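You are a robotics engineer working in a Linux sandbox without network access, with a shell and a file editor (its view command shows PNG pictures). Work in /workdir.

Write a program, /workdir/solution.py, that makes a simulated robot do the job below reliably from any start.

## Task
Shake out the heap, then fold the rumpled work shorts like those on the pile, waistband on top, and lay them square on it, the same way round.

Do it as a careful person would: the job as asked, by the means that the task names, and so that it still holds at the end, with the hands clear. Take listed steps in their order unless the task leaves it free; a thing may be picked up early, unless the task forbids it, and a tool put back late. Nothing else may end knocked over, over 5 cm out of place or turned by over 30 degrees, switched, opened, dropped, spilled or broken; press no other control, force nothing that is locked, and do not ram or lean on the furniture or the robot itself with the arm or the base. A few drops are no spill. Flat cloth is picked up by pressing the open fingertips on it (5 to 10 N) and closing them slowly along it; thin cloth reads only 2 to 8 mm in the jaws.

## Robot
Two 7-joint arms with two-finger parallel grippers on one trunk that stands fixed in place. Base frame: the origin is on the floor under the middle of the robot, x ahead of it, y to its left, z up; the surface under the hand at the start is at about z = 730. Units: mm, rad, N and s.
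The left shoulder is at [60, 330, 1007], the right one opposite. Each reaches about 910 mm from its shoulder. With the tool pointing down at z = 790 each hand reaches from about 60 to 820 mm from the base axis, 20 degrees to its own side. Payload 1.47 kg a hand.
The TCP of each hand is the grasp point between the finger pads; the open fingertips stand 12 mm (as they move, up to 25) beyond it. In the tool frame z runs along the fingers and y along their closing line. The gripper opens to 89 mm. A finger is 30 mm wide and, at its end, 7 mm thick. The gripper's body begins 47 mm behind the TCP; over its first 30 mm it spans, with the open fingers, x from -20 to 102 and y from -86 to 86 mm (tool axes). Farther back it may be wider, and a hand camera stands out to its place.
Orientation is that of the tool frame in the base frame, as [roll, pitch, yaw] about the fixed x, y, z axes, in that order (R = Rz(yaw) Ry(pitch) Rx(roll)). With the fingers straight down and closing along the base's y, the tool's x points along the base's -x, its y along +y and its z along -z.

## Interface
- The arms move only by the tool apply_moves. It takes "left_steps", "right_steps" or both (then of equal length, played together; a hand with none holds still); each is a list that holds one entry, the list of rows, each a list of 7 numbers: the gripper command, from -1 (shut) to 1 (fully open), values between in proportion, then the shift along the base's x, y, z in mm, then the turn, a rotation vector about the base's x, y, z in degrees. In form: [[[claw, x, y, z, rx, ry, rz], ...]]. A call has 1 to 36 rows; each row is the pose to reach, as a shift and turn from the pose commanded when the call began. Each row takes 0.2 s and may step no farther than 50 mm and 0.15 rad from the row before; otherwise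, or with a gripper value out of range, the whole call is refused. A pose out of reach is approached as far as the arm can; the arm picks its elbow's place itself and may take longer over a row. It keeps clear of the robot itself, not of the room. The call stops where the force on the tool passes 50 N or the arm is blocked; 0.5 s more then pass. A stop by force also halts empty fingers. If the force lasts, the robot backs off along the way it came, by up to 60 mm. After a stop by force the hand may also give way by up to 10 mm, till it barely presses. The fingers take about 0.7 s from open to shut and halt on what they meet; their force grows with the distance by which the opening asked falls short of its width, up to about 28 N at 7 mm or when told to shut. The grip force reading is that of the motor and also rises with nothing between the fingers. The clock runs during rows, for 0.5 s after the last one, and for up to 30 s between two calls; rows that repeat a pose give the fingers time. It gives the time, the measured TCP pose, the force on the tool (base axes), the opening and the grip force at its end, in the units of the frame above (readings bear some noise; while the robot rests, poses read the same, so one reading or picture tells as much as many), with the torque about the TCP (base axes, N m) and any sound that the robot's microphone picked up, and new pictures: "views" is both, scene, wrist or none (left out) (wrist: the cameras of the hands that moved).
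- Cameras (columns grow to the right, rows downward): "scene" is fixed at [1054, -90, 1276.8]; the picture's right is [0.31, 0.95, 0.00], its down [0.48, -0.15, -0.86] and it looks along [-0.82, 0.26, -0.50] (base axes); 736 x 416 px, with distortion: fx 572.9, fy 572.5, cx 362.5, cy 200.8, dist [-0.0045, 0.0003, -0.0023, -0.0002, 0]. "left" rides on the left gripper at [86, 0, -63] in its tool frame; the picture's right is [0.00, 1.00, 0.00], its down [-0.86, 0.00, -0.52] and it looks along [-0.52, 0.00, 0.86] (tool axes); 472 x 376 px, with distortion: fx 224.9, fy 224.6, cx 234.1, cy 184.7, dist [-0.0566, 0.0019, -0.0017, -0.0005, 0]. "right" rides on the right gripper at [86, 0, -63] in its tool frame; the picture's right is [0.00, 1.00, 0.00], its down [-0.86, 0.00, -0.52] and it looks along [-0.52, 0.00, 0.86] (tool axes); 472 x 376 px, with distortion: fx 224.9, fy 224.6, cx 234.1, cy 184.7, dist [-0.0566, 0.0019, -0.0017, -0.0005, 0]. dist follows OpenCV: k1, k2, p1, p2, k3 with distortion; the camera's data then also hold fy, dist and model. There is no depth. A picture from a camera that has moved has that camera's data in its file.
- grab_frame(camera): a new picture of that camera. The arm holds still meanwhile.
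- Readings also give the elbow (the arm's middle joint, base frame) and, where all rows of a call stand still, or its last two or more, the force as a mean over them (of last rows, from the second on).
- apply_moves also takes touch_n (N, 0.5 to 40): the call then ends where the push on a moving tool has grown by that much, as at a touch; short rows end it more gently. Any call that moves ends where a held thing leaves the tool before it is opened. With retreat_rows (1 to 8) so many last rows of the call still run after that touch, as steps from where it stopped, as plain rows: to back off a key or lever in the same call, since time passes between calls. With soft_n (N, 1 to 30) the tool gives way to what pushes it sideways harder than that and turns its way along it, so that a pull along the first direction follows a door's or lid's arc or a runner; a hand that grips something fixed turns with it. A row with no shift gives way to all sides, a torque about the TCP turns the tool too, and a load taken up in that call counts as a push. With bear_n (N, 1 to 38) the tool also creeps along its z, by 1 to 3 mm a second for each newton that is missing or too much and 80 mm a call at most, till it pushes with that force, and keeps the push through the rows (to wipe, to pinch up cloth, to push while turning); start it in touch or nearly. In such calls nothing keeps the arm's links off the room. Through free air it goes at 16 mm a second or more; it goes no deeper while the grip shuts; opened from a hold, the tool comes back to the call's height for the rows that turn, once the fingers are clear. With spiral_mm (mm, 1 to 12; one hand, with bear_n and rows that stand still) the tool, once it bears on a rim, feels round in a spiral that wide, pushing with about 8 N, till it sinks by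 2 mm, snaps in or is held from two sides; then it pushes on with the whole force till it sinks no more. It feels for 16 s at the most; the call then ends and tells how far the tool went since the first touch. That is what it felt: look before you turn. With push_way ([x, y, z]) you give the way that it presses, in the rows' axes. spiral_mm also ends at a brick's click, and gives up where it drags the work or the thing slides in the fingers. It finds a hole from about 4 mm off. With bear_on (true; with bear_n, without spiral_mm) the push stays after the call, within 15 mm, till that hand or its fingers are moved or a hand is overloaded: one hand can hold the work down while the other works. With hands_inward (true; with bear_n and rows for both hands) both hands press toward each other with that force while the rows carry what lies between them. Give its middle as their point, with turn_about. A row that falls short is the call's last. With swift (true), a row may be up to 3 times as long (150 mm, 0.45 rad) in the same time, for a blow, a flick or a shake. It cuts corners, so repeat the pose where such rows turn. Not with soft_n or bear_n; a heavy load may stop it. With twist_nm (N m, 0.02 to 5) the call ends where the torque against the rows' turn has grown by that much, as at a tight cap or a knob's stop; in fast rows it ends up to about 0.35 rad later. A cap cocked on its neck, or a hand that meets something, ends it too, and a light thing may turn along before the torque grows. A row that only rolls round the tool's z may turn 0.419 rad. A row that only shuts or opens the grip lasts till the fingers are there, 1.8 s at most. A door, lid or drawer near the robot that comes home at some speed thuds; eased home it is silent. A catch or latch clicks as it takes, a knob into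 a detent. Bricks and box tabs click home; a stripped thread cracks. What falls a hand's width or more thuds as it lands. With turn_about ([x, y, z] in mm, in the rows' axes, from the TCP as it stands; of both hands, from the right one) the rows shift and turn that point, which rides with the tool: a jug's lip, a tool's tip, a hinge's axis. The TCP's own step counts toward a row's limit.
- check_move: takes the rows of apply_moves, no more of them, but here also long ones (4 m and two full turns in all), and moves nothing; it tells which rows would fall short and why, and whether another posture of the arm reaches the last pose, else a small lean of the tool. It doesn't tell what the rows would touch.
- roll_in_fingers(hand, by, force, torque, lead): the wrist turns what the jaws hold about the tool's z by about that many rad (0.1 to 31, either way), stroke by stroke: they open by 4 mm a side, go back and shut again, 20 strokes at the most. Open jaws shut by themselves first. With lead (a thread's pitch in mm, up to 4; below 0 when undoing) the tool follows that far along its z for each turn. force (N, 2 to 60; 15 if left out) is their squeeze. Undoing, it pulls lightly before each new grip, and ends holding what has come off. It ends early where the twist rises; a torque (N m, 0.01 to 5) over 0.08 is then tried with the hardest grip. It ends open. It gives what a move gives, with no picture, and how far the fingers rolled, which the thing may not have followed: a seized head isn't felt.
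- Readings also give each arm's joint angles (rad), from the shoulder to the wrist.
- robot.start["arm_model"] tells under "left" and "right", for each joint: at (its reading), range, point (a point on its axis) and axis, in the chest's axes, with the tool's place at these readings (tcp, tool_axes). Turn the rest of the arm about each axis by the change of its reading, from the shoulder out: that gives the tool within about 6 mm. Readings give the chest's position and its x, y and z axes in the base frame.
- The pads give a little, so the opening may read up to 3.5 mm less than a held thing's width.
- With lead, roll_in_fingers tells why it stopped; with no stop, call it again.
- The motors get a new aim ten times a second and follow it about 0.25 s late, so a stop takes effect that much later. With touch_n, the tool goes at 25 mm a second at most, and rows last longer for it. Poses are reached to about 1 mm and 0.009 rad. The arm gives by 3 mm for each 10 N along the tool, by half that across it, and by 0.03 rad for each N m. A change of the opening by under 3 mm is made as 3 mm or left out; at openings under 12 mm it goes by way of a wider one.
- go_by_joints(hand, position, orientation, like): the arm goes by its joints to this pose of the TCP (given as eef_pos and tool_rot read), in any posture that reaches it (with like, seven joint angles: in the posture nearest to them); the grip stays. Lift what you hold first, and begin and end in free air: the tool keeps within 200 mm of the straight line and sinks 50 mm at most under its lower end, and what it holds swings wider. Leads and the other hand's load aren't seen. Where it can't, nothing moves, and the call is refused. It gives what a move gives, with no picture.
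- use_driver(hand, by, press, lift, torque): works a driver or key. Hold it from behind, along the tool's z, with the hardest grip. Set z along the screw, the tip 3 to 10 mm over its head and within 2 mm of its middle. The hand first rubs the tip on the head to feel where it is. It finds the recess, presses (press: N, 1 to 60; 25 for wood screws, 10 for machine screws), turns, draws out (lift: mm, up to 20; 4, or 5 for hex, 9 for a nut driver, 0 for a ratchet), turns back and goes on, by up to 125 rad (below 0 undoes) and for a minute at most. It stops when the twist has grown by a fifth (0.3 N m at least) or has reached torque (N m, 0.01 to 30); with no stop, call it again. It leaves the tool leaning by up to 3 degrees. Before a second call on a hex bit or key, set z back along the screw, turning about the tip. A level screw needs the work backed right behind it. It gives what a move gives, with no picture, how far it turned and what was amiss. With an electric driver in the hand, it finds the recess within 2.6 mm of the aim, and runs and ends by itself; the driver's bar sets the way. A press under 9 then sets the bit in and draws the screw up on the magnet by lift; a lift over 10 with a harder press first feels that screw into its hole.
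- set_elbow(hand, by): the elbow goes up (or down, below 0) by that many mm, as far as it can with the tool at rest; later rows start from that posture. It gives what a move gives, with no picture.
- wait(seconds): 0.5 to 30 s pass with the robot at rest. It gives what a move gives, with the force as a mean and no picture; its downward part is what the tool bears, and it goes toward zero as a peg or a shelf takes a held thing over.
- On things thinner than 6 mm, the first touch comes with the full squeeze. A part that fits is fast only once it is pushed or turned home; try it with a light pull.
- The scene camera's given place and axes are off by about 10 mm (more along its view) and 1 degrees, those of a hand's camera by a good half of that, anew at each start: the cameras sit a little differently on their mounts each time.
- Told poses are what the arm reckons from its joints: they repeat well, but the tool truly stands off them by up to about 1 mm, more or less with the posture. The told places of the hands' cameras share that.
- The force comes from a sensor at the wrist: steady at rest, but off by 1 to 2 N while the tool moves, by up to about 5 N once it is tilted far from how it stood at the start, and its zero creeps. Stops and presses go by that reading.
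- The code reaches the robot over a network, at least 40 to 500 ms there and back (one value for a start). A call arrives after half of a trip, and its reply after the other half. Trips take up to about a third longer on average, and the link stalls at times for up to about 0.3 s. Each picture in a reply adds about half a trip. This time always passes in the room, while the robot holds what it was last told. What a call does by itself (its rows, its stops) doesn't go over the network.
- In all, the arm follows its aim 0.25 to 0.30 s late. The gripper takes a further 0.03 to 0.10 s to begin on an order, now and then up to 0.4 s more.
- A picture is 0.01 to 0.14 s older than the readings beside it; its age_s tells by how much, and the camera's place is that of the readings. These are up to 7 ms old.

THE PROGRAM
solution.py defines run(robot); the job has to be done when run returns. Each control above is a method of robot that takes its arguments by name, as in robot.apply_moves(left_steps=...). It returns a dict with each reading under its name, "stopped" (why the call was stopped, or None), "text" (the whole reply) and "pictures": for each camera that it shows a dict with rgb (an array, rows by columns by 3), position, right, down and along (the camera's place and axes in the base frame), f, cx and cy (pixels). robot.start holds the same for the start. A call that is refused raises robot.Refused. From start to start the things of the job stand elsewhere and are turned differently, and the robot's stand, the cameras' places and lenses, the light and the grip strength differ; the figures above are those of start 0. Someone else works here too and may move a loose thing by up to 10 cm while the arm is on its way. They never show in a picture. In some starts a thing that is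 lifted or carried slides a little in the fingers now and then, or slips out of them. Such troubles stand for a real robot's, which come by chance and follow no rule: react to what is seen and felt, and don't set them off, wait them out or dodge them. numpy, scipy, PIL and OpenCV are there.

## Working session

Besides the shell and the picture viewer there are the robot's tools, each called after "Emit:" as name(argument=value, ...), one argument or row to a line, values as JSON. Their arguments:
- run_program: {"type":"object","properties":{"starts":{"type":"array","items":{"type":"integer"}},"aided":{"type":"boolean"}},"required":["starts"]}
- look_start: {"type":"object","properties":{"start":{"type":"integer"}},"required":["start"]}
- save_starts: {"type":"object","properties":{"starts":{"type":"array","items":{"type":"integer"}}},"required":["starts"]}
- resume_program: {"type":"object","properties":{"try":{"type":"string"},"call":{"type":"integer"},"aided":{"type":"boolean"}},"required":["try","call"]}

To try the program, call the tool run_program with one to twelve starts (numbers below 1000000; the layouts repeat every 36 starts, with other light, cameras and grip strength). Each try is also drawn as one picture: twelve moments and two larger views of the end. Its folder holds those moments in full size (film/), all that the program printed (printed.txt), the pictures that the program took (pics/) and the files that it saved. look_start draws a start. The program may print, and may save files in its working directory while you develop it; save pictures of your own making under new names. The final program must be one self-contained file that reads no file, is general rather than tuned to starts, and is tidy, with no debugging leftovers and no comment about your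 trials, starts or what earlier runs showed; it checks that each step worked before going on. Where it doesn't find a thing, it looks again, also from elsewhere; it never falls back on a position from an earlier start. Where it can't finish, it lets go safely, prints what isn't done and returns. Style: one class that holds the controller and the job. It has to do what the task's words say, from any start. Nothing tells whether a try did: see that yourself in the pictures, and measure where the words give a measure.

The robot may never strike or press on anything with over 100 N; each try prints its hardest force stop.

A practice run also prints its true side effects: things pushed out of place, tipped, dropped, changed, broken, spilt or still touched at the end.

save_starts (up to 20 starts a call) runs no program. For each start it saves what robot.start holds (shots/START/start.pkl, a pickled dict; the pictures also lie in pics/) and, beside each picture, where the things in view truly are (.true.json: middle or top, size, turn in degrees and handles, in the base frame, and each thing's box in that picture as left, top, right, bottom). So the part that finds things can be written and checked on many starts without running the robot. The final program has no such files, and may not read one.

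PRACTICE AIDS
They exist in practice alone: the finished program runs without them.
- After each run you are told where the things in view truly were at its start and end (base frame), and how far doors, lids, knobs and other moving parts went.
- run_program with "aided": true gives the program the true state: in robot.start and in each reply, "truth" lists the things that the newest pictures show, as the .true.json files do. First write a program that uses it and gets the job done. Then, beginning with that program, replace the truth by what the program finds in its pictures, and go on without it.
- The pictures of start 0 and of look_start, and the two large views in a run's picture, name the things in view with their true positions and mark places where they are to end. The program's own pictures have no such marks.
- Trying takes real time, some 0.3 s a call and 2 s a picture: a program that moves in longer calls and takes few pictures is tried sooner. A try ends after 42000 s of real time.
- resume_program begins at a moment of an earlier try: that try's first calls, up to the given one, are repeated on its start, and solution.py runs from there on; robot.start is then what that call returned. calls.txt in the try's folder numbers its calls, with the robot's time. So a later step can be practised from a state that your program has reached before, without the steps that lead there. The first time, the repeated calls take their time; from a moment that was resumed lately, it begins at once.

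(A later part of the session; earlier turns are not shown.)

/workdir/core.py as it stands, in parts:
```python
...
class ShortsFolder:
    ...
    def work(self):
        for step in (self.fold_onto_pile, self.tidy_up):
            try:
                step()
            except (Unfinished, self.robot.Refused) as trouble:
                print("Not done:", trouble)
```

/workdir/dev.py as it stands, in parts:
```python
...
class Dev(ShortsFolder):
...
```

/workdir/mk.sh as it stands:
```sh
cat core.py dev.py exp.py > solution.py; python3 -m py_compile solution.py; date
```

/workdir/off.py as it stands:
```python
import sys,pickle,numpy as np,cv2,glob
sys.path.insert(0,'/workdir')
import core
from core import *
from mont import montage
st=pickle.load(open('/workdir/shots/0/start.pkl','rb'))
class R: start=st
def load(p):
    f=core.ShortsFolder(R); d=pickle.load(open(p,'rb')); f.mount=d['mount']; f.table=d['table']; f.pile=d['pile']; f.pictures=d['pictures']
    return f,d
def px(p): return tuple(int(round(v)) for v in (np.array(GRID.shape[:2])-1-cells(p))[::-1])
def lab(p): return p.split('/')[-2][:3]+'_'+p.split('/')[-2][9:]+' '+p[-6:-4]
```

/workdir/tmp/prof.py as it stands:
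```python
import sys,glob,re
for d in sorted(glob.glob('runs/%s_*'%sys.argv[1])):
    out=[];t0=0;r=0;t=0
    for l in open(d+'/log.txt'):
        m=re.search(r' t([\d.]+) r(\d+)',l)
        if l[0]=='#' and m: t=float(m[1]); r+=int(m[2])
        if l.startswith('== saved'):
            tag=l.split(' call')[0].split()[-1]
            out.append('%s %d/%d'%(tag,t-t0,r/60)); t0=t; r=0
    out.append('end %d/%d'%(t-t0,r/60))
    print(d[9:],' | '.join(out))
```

```bash
cd /workdir; cp core.py tmp/core026.py
cat > exp.py <<'E'

STARTS = [37, 38, 39, 40, 41, 42, 62, 64, 65, 66, 68, 69]
def run(robot):
    n = STARTS.index(int(os.getcwd().split('start')[-1]))
    s = Dev(robot)
    s.redo_limit = 300
    s.redo_until = 300 if n % 3 == 0 else 0
    s.work()
    print(' '.join(s.history), '| real', round(time.time()-s.robot.t0))
E
sh mk.sh; python3 tmp/prof.py 025 | tail -30
```

```text
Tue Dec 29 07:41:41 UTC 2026
start0 saved 32/2 | one 64/32 | one 36/16 | tips 37/16 | waist 42/24 | halved 33/15 | halved 61/4 | draped 61/21 | end 63/11
start10 saved 41/3 | one 78/31 | tips 46/21 | waist 51/25 | halved 39/22 | halved 56/3 | draped 95/33 | end 70/4
start15 saved 30/2 | one 70/34 | tips 42/19 | band 44/17 | band 44/24 | tips 49/26 | waist 41/15 | halved 37/9 | end 56/10
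start16 saved 34/2 | one 42/32 | one 42/19 | tips 40/20 | tips 47/28 | waist 44/22 | halved 33/10 | halved 65/3 | draped 83/27 | end 156/21
start17 saved 32/2 | one 47/32 | tips 39/20 | band 48/24 | waist 45/25 | halved 37/16 | one 37/16 | end 61/18
start18 saved 29/2 | one 66/31 | tips 44/22 | band 44/17 | one 45/24 | tips 47/29 | tips 47/16 | waist 41/16 | halved 31/8 | halved 46/2 | draped 74/18 | end 59/5
start19 saved 34/2 | one 51/33 | tips 44/21 | band 45/18 | band 50/25 | tips 50/25 | turn 44/15 | waist 48/20 | end 67/17
start23 saved 31/2 | one 69/30 | tips 45/23 | waist 42/17 | halved 32/18 | halved 61/4 | draped 74/31 | end 141/8
start24 saved 31/2 | one 62/33 | one 40/20 | tips 44/27 | tips 51/28 | band 43/19 | band 46/13 | end 88/23
start27 saved 34/2 | one 67/34 | one 42/20 | tips 46/31 | tips 50/28 | waist 44/17 | halved 34/10 | halved 136/9 | draped 81/24 | end 127/10
start8 saved 32/2 | one 41/31 | one 40/20 | tips 43/25 | tips 47/24 | turn 44/21 | tips 55/18 | end 60/19
start9 saved 32/2 | one 41/27 | tips 38/17 | turn 42/16 | band 42/25 | one 41/17 | tips 47/28 | end 63/17
```

Emit:
run_program(
  starts=[37,38,39,40,41,42,62,64,65,66,68,69],
  aided=true,
)

```text
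start 37: the program ran to its end; ended at 484 s after 182 calls; force stops 0; side effects: none; picture: runs/026_start37/film.png
truly, at the start (base frame, mm): blue work shorts middle [545.0, 224.0, 763.0], its own corners (two of the hem, then the upper outer ends) [[494.0, 233.0, 731.0], [499.0, 115.0, 731.0], [608.0, 102.0, 733.0], [634.0, 251.0, 733.0]], the middle of its top edge [562.0, 147.0, 731.0], 18% lying open; folded blue work shorts middle [493.0, 679.0, 766.0], turned -67.0 degrees; folded blue work shorts middle [478.0, 691.0, 750.0], turned -70.0 degrees; clothes board middle [495.0, 686.0, 736.0], turned -68.0 degrees
truly, at the end (base frame, mm): blue work shorts middle [471.0, 710.0, 788.0], its own corners (two of the hem, then the upper outer ends) [[582.0, 556.0, 787.0], [596.0, 660.0, 776.0], [610.0, 730.0, 805.0], [610.0, 695.0, 786.0]], the middle of its top edge [566.0, 860.0, 774.0], 30% lying open; folded blue work shorts middle [485.0, 686.0, 766.0], turned -69.0 degrees; folded blue work shorts middle [472.0, 697.0, 750.0], turned -72.0 degrees; clothes board middle [487.0, 693.0, 736.0], turned -70.0 degrees
Not done: not neat
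begun one one tips tips waist halved take | real 7354

start 38: the program ran to its end; ended at 438 s after 146 calls; force stops 0; side effects: none; picture: runs/026_start38/film.png
truly, at the start (base frame, mm): blue work shorts middle [534.0, 217.0, 763.0], its own corners (two of the hem, then the upper outer ends) [[511.0, 264.0, 731.0], [502.0, 151.0, 731.0], [501.0, 157.0, 761.0], [477.0, 222.0, 732.0]], the middle of its top edge [554.0, 129.0, 782.0], 20% lying open
truly, at the end (base frame, mm): blue work shorts middle [472.0, 632.0, 785.0], its own corners (two of the hem, then the upper outer ends) [[529.0, 481.0, 780.0], [523.0, 530.0, 784.0], [613.0, 634.0, 810.0], [625.0, 589.0, 780.0]], the middle of its top edge [615.0, 758.0, 767.0], 31% lying open; folded blue work shorts middle [478.0, 613.0, 766.0], turned -81.0 degrees; folded blue work shorts middle [472.0, 617.0, 750.0], turned -84.0 degrees; clothes board middle [481.0, 619.0, 736.0], turned -82.0 degrees
Not done: not neat
begun one tips waist halved take | real 5700

start 39: the program ran to its end; ended at 411 s after 149 calls; force stops 1, the hardest at 56 N; side effects: none; picture: runs/026_start39/film.png
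truly, at the start (base frame, mm): blue work shorts middle [534.0, 217.0, 763.0], its own corners (two of the hem, then the upper outer ends) [[511.0, 264.0, 731.0], [502.0, 151.0, 731.0], [501.0, 157.0, 761.0], [477.0, 222.0, 732.0]], the middle of its top edge [554.0, 129.0, 782.0], 20% lying open
truly, at the end (base frame, mm): blue work shorts middle [506.0, 624.0, 785.0], its own corners (two of the hem, then the upper outer ends) [[486.0, 438.0, 782.0], [535.0, 478.0, 776.0], [634.0, 563.0, 811.0], [621.0, 520.0, 784.0]], the middle of its top edge [690.0, 674.0, 769.0], 32% lying open; folded blue work shorts middle [504.0, 604.0, 766.0], turned -109.0 degrees; folded blue work shorts middle [508.0, 617.0, 750.0], turned -112.0 degrees; clothes board middle [510.0, 608.0, 736.0], turned -110.0 degrees
begun one tips waist halved take | real 5575

start 40: the program ran to its end; ended at 453 s after 167 calls; force stops 0; side effects: none; picture: runs/026_start40/film.png
truly, at the start (base frame, mm): blue work shorts middle [545.0, 224.0, 763.0], its own corners (two of the hem, then the upper outer ends) [[494.0, 233.0, 731.0], [499.0, 115.0, 731.0], [608.0, 102.0, 733.0], [634.0, 251.0, 733.0]], the middle of its top edge [562.0, 147.0, 731.0], 18% lying open; folded blue work shorts middle [596.0, 674.0, 766.0], turned -79.0 degrees; folded blue work shorts middle [590.0, 678.0, 750.0], turned -82.0 degrees; clothes board middle [599.0, 680.0, 736.0], turned -80.0 degrees
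truly, at the end (base frame, mm): blue work shorts middle [573.0, 705.0, 787.0], its own corners (two of the hem, then the upper outer ends) [[663.0, 558.0, 787.0], [665.0, 655.0, 779.0], [700.0, 714.0, 814.0], [715.0, 660.0, 778.0]], the middle of its top edge [708.0, 829.0, 771.0], 30% lying open; folded blue work shorts middle [579.0, 685.0, 766.0], turned -78.0 degrees; folded blue work shorts middle [574.0, 691.0, 750.0], turned -80.0 degrees; clothes board middle [582.0, 692.0, 736.0], turned -79.0 degrees
begun one tips tips waist halved take | real 6434

start 41: the program ran to its end; ended at 400 s after 144 calls; force stops 0; side effects: none; picture: runs/026_start41/film.png
truly, at the start (base frame, mm): blue work shorts middle [545.0, 196.0, 763.0], its own corners (two of the hem, then the upper outer ends) [[596.0, 187.0, 731.0], [591.0, 305.0, 731.0], [482.0, 318.0, 733.0], [456.0, 169.0, 733.0]], the middle of its top edge [528.0, 274.0, 731.0], 18% lying open; folded blue work shorts middle [486.0, 564.0, 766.0], turned -83.0 degrees; folded blue work shorts middle [479.0, 567.0, 750.0], turned -85.0 degrees; clothes board middle [489.0, 570.0, 736.0], turned -84.0 degrees
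truly, at the end (base frame, mm): blue work shorts middle [436.0, 166.0, 742.0], its own corners (two of the hem, then the upper outer ends) [[374.0, -37.0, 742.0], [278.0, 459.0, 743.0], [679.0, 288.0, 737.0], [543.0, -45.0, 752.0]], the middle of its top edge [621.0, 112.0, 731.0], 57% lying open; folded blue work shorts middle [493.0, 569.0, 766.0], turned -82.0 degrees; folded blue work shorts middle [486.0, 571.0, 750.0], turned -85.0 degrees; clothes board middle [496.0, 575.0, 736.0], turned -84.0 degrees
Not done: time
begun one one tips band one tips | real 5910

start 42: the program ran to its end; ended at 491 s after 187 calls; force stops 1, the hardest at 56 N; side effects: none; picture: runs/026_start42/film.png
truly, at the start (base frame, mm): blue work shorts middle [544.0, 224.0, 763.0], its own corners (two of the hem, then the upper outer ends) [[494.0, 234.0, 731.0], [499.0, 115.0, 731.0], [607.0, 102.0, 733.0], [634.0, 252.0, 733.0]], the middle of its top edge [562.0, 147.0, 731.0], 18% lying open; folded blue work shorts middle [571.0, 609.0, 766.0], turned -70.0 degrees; folded blue work shorts middle [558.0, 619.0, 750.0], turned -73.0 degrees; clothes board middle [572.0, 616.0, 736.0], turned -72.0 degrees
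truly, at the end (base frame, mm): blue work shorts middle [537.0, 616.0, 787.0], its own corners (two of the hem, then the upper outer ends) [[657.0, 509.0, 775.0], [638.0, 599.0, 776.0], [682.0, 624.0, 809.0], [682.0, 615.0, 780.0]], the middle of its top edge [637.0, 777.0, 781.0], 28% lying open; folded blue work shorts middle [562.0, 611.0, 766.0], turned -74.0 degrees; folded blue work shorts middle [553.0, 619.0, 750.0], turned -77.0 degrees; clothes board middle [564.0, 618.0, 736.0], turned -75.0 degrees
begun one one tips tips waist halved take | real 7011

start 62: the program ran to its end; ended at 441 s after 154 calls; force stops 0; side effects: none; picture: runs/026_start62/film.png
truly, at the start (base frame, mm): blue work shorts middle [533.0, 217.0, 763.0], its own corners (two of the hem, then the upper outer ends) [[511.0, 264.0, 731.0], [502.0, 151.0, 731.0], [501.0, 158.0, 761.0], [476.0, 222.0, 732.0]], the middle of its top edge [554.0, 130.0, 782.0], 20% lying open
truly, at the end (base frame, mm): blue work shorts middle [534.0, 623.0, 786.0], its own corners (two of the hem, then the upper outer ends) [[615.0, 474.0, 785.0], [599.0, 570.0, 775.0], [682.0, 637.0, 810.0], [680.0, 620.0, 786.0]], the middle of its top edge [649.0, 786.0, 774.0], 30% lying open; folded blue work shorts middle [555.0, 593.0, 766.0], turned -78.0 degrees; folded blue work shorts middle [550.0, 598.0, 750.0], turned -81.0 degrees; clothes board middle [558.0, 599.0, 736.0], turned -79.0 degrees
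Not done: not neat
begun one tips waist halved take | real 5667

start 64: the program ran to its end; ended at 426 s after 160 calls; force stops 0; side effects: none; picture: runs/026_start64/film.png
truly, at the start (base frame, mm): blue work shorts middle [533.0, 217.0, 763.0], its own corners (two of the hem, then the upper outer ends) [[511.0, 264.0, 731.0], [502.0, 151.0, 731.0], [501.0, 158.0, 761.0], [476.0, 222.0, 732.0]], the middle of its top edge [554.0, 130.0, 782.0], 20% lying open
truly, at the end (base frame, mm): blue work shorts middle [540.0, 660.0, 784.0], its own corners (two of the hem, then the upper outer ends) [[632.0, 536.0, 779.0], [600.0, 566.0, 775.0], [698.0, 660.0, 795.0], [711.0, 665.0, 789.0]], the middle of its top edge [646.0, 834.0, 784.0], 31% lying open; folded blue work shorts middle [570.0, 656.0, 766.0], turned -74.0 degrees; folded blue work shorts middle [561.0, 663.0, 750.0], turned -77.0 degrees; clothes board middle [572.0, 662.0, 736.0], turned -75.0 degrees
begun one tips band halved take | real 5520

start 65: the program ran to its end; ended at 377 s after 137 calls; force stops 0; side effects: none; picture: runs/026_start65/film.png
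truly, at the start (base frame, mm): blue work shorts middle [545.0, 196.0, 763.0], its own corners (two of the hem, then the upper outer ends) [[596.0, 187.0, 731.0], [591.0, 305.0, 731.0], [482.0, 318.0, 733.0], [456.0, 169.0, 733.0]], the middle of its top edge [528.0, 274.0, 731.0], 18% lying open; folded blue work shorts middle [466.0, 683.0, 766.0], turned -79.0 degrees; folded blue work shorts middle [460.0, 687.0, 750.0], turned -82.0 degrees; clothes board middle [469.0, 689.0, 736.0], turned -80.0 degrees
truly, at the end (base frame, mm): blue work shorts middle [508.0, 137.0, 735.0], its own corners (two of the hem, then the upper outer ends) [[246.0, -57.0, 732.0], [302.0, 429.0, 743.0], [762.0, 291.0, 742.0], [702.0, -48.0, 750.0]], the middle of its top edge [743.0, 101.0, 732.0], 86% lying open; folded blue work shorts middle [466.0, 683.0, 766.0], turned -79.0 degrees; folded blue work shorts middle [460.0, 687.0, 750.0], turned -82.0 degrees; clothes board middle [469.0, 689.0, 736.0], turned -80.0 degrees
Not done: time
begun one one tips tips band tips band | real 6734

start 66: the program ran to its end; ended at 384 s after 150 calls; force stops 0; side effects: none; picture: runs/026_start66/film.png
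truly, at the start (base frame, mm): blue work shorts middle [545.0, 196.0, 763.0], its own corners (two of the hem, then the upper outer ends) [[596.0, 187.0, 731.0], [591.0, 305.0, 731.0], [482.0, 318.0, 733.0], [456.0, 169.0, 733.0]], the middle of its top edge [528.0, 274.0, 731.0], 18% lying open; folded blue work shorts middle [555.0, 639.0, 766.0], turned -104.0 degrees
truly, at the end (base frame, mm): blue work shorts middle [526.0, 645.0, 785.0], its own corners (two of the hem, then the upper outer ends) [[564.0, 495.0, 777.0], [531.0, 528.0, 776.0], [661.0, 592.0, 802.0], [659.0, 573.0, 782.0]], the middle of its top edge [698.0, 744.0, 781.0], 30% lying open; folded blue work shorts middle [550.0, 640.0, 766.0], turned -103.0 degrees; folded blue work shorts middle [549.0, 651.0, 750.0], turned -106.0 degrees; clothes board middle [556.0, 645.0, 736.0], turned -104.0 degrees
begun one tips waist halved take | real 5455

start 68: the program ran to its end; ended at 406 s after 154 calls; force stops 0; side effects: none; picture: runs/026_start68/film.png
truly, at the start (base frame, mm): blue work shorts middle [534.0, 217.0, 763.0], its own corners (two of the hem, then the upper outer ends) [[511.0, 264.0, 731.0], [502.0, 151.0, 731.0], [501.0, 157.0, 761.0], [477.0, 222.0, 732.0]], the middle of its top edge [554.0, 129.0, 782.0], 20% lying open; folded blue work shorts middle [565.0, 640.0, 766.0], turned -83.0 degrees
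truly, at the end (base frame, mm): blue work shorts middle [544.0, 658.0, 785.0], its own corners (two of the hem, then the upper outer ends) [[604.0, 505.0, 781.0], [599.0, 559.0, 780.0], [676.0, 663.0, 809.0], [688.0, 618.0, 780.0]], the middle of its top edge [696.0, 779.0, 769.0], 32% lying open; folded blue work shorts middle [557.0, 641.0, 766.0], turned -83.0 degrees; folded blue work shorts middle [550.0, 643.0, 750.0], turned -86.0 degrees; clothes board middle [560.0, 647.0, 736.0], turned -84.0 degrees
begun one tips waist halved take | real 5151

start 69: the program ran to its end; ended at 441 s after 171 calls; force stops 0; side effects: none; picture: runs/026_start69/film.png
truly, at the start (base frame, mm): blue work shorts middle [545.0, 196.0, 763.0], its own corners (two of the hem, then the upper outer ends) [[596.0, 187.0, 731.0], [591.0, 305.0, 731.0], [482.0, 318.0, 733.0], [456.0, 169.0, 733.0]], the middle of its top edge [528.0, 274.0, 731.0], 18% lying open
truly, at the end (base frame, mm): blue work shorts middle [524.0, 701.0, 787.0], its own corners (two of the hem, then the upper outer ends) [[621.0, 703.0, 776.0], [658.0, 556.0, 761.0], [664.0, 695.0, 784.0], [661.0, 715.0, 797.0]], the middle of its top edge [596.0, 861.0, 775.0], 29% lying open; folded blue work shorts middle [542.0, 702.0, 766.0], turned -70.0 degrees; folded blue work shorts middle [529.0, 712.0, 750.0], turned -72.0 degrees; clothes board middle [544.0, 709.0, 736.0], turned -71.0 degrees
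begun one one tips waist halved take | real 6016
```

```bash
cd /workdir; for d in runs/026_*; do echo $d; grep -h "== final\|== neat\|== took\|== sides\|half fit\|flat fit" $d/log.txt | cut -c1-330; done; cat tmp/neat.py; python3 tmp/neat.py 026
```

```text
runs/026_start37
== flat fit [736.7, 132.7, -5.4] [29. 35.] [ 2.6  7.5 12.4] True ([[241, -86, 690], [306, 458, 755], [749, 315, 740], [707, -39, 742], [736, 131, 732]], 766.0, 0.92)
== half fit [733.8 131.8  -5.4] [ 2.   5.6 10.1] True ([[242, -89, 687], [253, -42, 751], [701, -40, 757], [706, -37, 742], [733, 125, 745]], 781.0, 0.47)
== half fit [733.5 131.7  -5.4] [ 1.9  5.5 10. ] True ([[242, -89, 687], [253, -42, 751], [701, -40, 757], [706, -37, 742], [733, 125, 745]], 781.0, 0.47)
== sides (np.float64(-241.0), np.float64(-3.0)) overhangs [30. 36.]
== took 215.09607507551098 3.2 2.5
== final beyond [-3.  9.  8.  6.] creases 0.044 top 54.0 corners [[-117, -130, -1], [48, -156, 13], [139, 142, 15], [-130, 141, 15]] own [[48, -156, 13], [97, -62, 2], [134, -1, 31], [122, -35, 12]] neck [136, 135, 0]
== neat False
runs/026_start38
== flat fit [732.9, 133.3, -8.1] [17. 13.] [1.6 5.1 9.8] True ([[235, -78, 743], [308, 480, 742], [754, 314, 746], [699, -43, 741], [733, 123, 732]], 762.0, 0.96)
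== half fit [729.4 135.6  -8. ] [ 1.7  6.7 10. ] True ([[240, -85, 741], [234, -52, 751], [691, -36, 754], [697, -41, 739], [728, 126, 741]], 770.0, 0.49)
== half fit [729.3 136.1  -7.8] [ 1.6  5.7 10.5] True ([[240, -85, 741], [234, -52, 751], [691, -36, 754], [697, -41, 739], [728, 126, 741]], 770.0, 0.49)
== sides (np.float64(-268.0), np.float64(-6.0)) overhangs [16. 12.]
== took 219.93689761402493 3.1 2.5
== final beyond [-4. -0. 22. -0.] creases 0.021 top 43.0 corners [[-119, -125, 2], [152, -47, 22], [161, 126, 2], [-124, 146, 18]] own [[33, -140, 6], [35, -91, 10], [138, -1, 36], [144, -47, 6]] neck [158, 122, -7]
== neat False
runs/026_start39
== flat fit [729.2, 130.4, -9.0] [16.  8.] [1.5 4.1 9.5] True ([[219, -71, 737], [301, 483, 745], [751, 314, 748], [687, -44, 743], [729, 121, 732]], 758.0, 0.95)
== half fit [729.7 135.3  -9.7] [ 2.7  8.2 14. ] True ([[221, -75, 738], [228, -45, 755], [690, -36, 753], [686, -41, 743], [726, 125, 737]], 766.0, 0.49)
== half fit [730.  134.8  -9.8] [ 2.8  7.8 13.7] True ([[221, -75, 738], [228, -45, 755], [690, -36, 753], [686, -41, 743], [726, 125, 737]], 766.0, 0.49)
== sides (np.float64(-277.0), np.float64(-2.0)) overhangs [ 8. -3.]
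== took 237.88420225040431 2.4 2.4
== final beyond [ 0. 18. 15.  5.] creases 0.019 top 38.0 corners [[-122, -135, -1], [40, -165, 8], [150, 136, -1], [-133, 142, 17]] own [[40, -165, 8], [72, -111, 2], [136, 4, 37], [138, -41, 10]] neck [149, 127, -5]
== neat True
runs/026_start40
== flat fit [736.7, 139.8, -6.1] [24. 27.] [1.4 3.8 9.1] True ([[235, -91, 722], [294, 479, 746], [747, 316, 739], [705, -36, 741], [735, 134, 732]], 755.0, 0.94)
== half fit [734.3 147.5  -6.3] [ 2.   6.6 16. ] True ([[246, -97, 704], [275, -32, 738], [694, -20, 753], [702, -34, 741], [731, 135, 738]], 770.0, 0.49)
== half fit [734.3 147.9  -6.2] [ 1.9  6.6 16. ] True ([[246, -97, 704], [275, -32, 738], [694, -20, 753], [702, -34, 741], [731, 135, 738]], 770.0, 0.49)
== sides (np.float64(-257.0), np.float64(-1.0)) overhangs [15. 18.]
== took 215.52471294990272 2.4 2.4
== final beyond [-4.  4. 17.  7.] creases 0.025 top 49.0 corners [[-128, -131, 5], [57, -145, 1], [154, 119, 6], [-135, 145, 15]] own [[57, -144, 14], [77, -49, 5], [123, 3, 41], [127, -53, 4]] neck [153, 113, -3]
== neat True
runs/026_start41
== flat fit [736.2, 100.7, -0.9] [ 84. 107.] [ 40.1 110.7 133.9] False ([[646, 257, 735], [197, 223, 731], [513, 60, 776], [665, 59, 746], [676, -4, 746]], 786.0, 0.6)
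runs/026_start42
== flat fit [732.3, 137.6, -6.7] [22. 23.] [1.3 5.6 8.4] True ([[226, -101, 732], [289, 475, 733], [746, 319, 732], [701, -34, 737], [734, 136, 732]], 751.0, 0.94)
== half fit [729.2 134.7  -6. ] [1.1 4.7 8.5] True ([[229, -104, 724], [242, -31, 742], [692, -38, 767], [697, -30, 735], [729, 128, 745]], 767.0, 0.46)
== half fit [728.8 135.   -5.9] [1.  4.4 9.1] True ([[229, -104, 724], [242, -31, 742], [692, -38, 767], [697, -30, 735], [729, 128, 745]], 767.0, 0.46)
== sides (np.float64(-253.0), np.float64(-1.0)) overhangs [28. 32.]
== took 220.31789263092364 4.7 1.9
== final beyond [19. -7. -5. -8.] creases 0.015 top 49.0 corners [[-130, -143, 7], [65, -133, 14], [115, 139, 7], [-158, 117, 7]] own [[66, -125, 1], [71, -33, 2], [119, -20, 35], [117, -29, 6]] neck [115, 139, 7]
== neat True
runs/026_start62
== flat fit [728.2, 137.4, -8.0] [15. 10.] [ 1.3  4.5 11.9] True ([[227, -71, 745], [303, 502, 738], [748, 317, 734], [689, -36, 743], [730, 129, 732]], 757.0, 0.96)
== half fit [723.3 132.3  -8.9] [ 3.7 10.5 16.3] True ([[227, -78, 744], [237, -29, 743], [684, -27, 766], [687, -28, 741], [719, 131, 745]], 767.0, 0.48)
== half fit [723.  132.1  -8.9] [ 3.6 10.1 15.8] True ([[227, -78, 744], [237, -29, 743], [684, -27, 766], [687, -28, 741], [719, 131, 745]], 767.0, 0.48)
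== sides (np.float64(-267.0), np.float64(-13.0)) overhangs [15.  8.]
== took 216.98353780898825 4.0 2.3
== final beyond [ 4. -9.  8. 19.] creases 0.012 top 49.0 corners [[-125, -125, -1], [41, -133, 23], [130, 169, 0], [-136, 153, 8]] own [[37, -130, 11], [39, -33, 1], [133, 17, 36], [128, 1, 12]] neck [130, 169, 0]
== neat False
runs/026_start64
== flat fit [721.0, 134.6, -9.6] [10. -0.] [1.3 5.3 9.1] True ([[212, -62, 743], [298, 503, 743], [749, 325, 745], [687, -55, 746], [721, 133, 733]], 760.0, 0.96)
== half fit [717.2 127.9 -10.7] [ 2.5 10.4 14.8] True ([[211, -71, 743], [244, -15, 745], [675, -52, 745], [687, -48, 742], [713, 127, 748]], 766.0, 0.48)
== half fit [717.5 127.5 -10.8] [ 2.5  9.9 15.7] True ([[211, -71, 743], [244, -15, 745], [675, -52, 745], [687, -48, 742], [713, 127, 748]], 766.0, 0.48)
== sides (np.float64(-268.0), np.float64(-11.0)) overhangs [11. -4.]
== took 218.58860994780935 4.1 3.2
== final beyond [16.  2.  1. -3.] creases 0.02 top 31.0 corners [[-126, -158, -4], [140, -29, 15], [120, 151, 10], [-154, 126, 11]] own [[29, -132, 5], [6, -95, 1], [125, -30, 21], [140, -29, 15]] neck [120, 151, 10]
== neat True
runs/026_start65
== flat fit [753.6, 124.2, -2.5] [56. 73.] [ 2.6  8.8 24.7] True ([[279, -60, 732], [298, 426, 744], [762, 293, 734], [727, -28, 743], [755, 120, 731]], 767.0, 0.86)
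runs/026_start66
== flat fit [735.7, 135.3, -6.1] [27. 30.] [ 1.8  5.7 11.6] True ([[234, -93, 720], [289, 469, 744], [747, 313, 738], [699, -42, 737], [739, 135, 733]], 754.0, 0.94)
== half fit [726.2 136.7  -4.7] [ 1.4  5.4 10. ] True ([[238, -88, 692], [278, -35, 749], [694, -30, 760], [697, -39, 737], [727, 129, 744]], 769.0, 0.46)
== half fit [726.4 136.6  -4.7] [1.3 5.2 9.6] True ([[238, -88, 692], [278, -35, 749], [694, -30, 760], [697, -39, 737], [727, 129, 744]], 769.0, 0.46)
== sides (np.float64(-255.0), np.float64(-3.0)) overhangs [32. 41.]
== took 214.83302820754997 4.1 4.1
== final beyond [12. 10. -6. -9.] creases 0.013 top 35.0 corners [[-130, -161, 19], [54, -152, 9], [119, 135, 7], [-149, 120, 15]] own [[48, -139, 3], [7, -115, 2], [119, -22, 28], [121, -41, 8]] neck [119, 135, 7]
== neat True
runs/026_start68
== flat fit [734.3, 132.8, -8.5] [16.  9.] [ 1.5  3.8 10.2] True ([[230, -82, 743], [304, 487, 742], [753, 308, 739], [695, -40, 740], [737, 124, 732]], 758.0, 0.96)
== half fit [727.6 141.3  -7.4] [1.5 5.2 9.9] True ([[230, -88, 739], [268, -14, 747], [689, -19, 760], [693, -36, 739], [730, 130, 739]], 768.0, 0.49)
== half fit [727.4 141.4  -7.5] [1.6 5.2 9.3] True ([[230, -88, 739], [268, -14, 747], [689, -19, 760], [693, -36, 739], [730, 130, 739]], 768.0, 0.49)
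== sides (np.float64(-271.0), np.float64(0.0)) overhangs [12. 10.]
== took 227.94625018837152 2.3 2.3
== final beyond [-3.  3. 17.  7.] creases 0.018 top 38.0 corners [[-124, -139, 2], [142, -48, 16], [157, 128, 2], [-128, 147, 20]] own [[33, -141, 7], [35, -87, 6], [122, 8, 35], [130, -38, 6]] neck [155, 122, -5]
== neat True
runs/026_start69
== flat fit [724.9, 139.5, -6.0] [23. 26.] [ 2.3  6.2 12.6] True ([[281, 471, 745], [222, -109, 709], [700, -39, 737], [734, 316, 741], [714, 142, 731]], 755.0, 0.93)
== half fit [718.1 136.2  -5. ] [ 2.5  6.1 11.4] True ([[238, -51, 747], [222, -106, 699], [700, -38, 736], [691, -37, 751], [712, 140, 740]], 765.0, 0.46)
== half fit [718.4 136.2  -5. ] [ 2.5  5.8 11.2] True ([[238, -51, 747], [222, -106, 699], [700, -38, 736], [691, -37, 751], [712, 140, 740]], 765.0, 0.46)
== sides (np.float64(-248.0), np.float64(-10.0)) overhangs [31. 38.]
== took 214.90306848323783 2.8 2.5
== final beyond [ 9. 18. -7. -8.] creases 0.033 top 52.0 corners [[-134, -150, 7], [62, -178, -13], [105, 138, 18], [-149, 115, 11]] own [[76, -26, 2], [62, -178, -13], [113, -48, 9], [117, -28, 23]] neck [103, 131, 1]
== neat True
import sys; sys.path.insert(0,'/workdir')
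from off import *
rows=[]
for p in [p for r in sys.argv[1:] for p in sorted(glob.glob('runs/%s_*/top_*.pkl'%r))]:
    f,d=load(p)
    if d['tag'] not in ('final','draped','laid') or d['mask'] is not None: continue
    pile=d['pile']; U,V=np.meshgrid(np.arange(200,-200,-2.),np.arange(220,-200,-2.),indexing='ij')
    P=placed(np.dstack([U,V]),pile); P=np.dstack([P,np.full(U.shape,f.table+44+20)])
    ims=[];r=[]
    for pic in f.pictures:
        u,v=f.project(pic,P); c=cv2.remap(pic['rgb'].astype('f4'),u,v,cv2.INTER_CUBIC); ims.append(c)
        g=np.log(c.mean(2)+5); hp=cv2.GaussianBlur(g,(0,0),2)-cv2.GaussianBlur(g,(0,0),7)
        reg=(U>-95)&(U<60)&(V<115)&(V>0); r.append(np.sqrt((hp[reg]**2).mean())*1000)
    im=ims[0]; g=np.median(im[60:140,60:110]); im=np.ascontiguousarray(np.clip((im-g)*2.2+130,0,255).astype('u1')[...,::-1])
    cv2.polylines(im,[np.round((np.array([220,200])-PACKET[:,::-1])/2).astype(int)],True,(0,255,255),1)
    t=d['truth']; rows.append((min(r),im,'%s %.0f %.0f z%d'%(lab(p)[1:-3],min(r),max(r),t['top_z']-774 if t else 0)))
rows.sort(key=lambda r:r[0]); print(len(rows))
cv2.imwrite('tmp/a.png',montage([r[1] for r in rows],7 if len(rows)>12 else 4,1.05 if len(rows)>12 else 1.8,[r[2] for r in rows]))
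10/workdir/tmp/neat.py:12: RuntimeWarning: invalid value encountered in log
  g=np.log(c.mean(2)+5); hp=cv2.GaussianBlur(g,(0,0),2)-cv2.GaussianBlur(g,(0,0),7)
```

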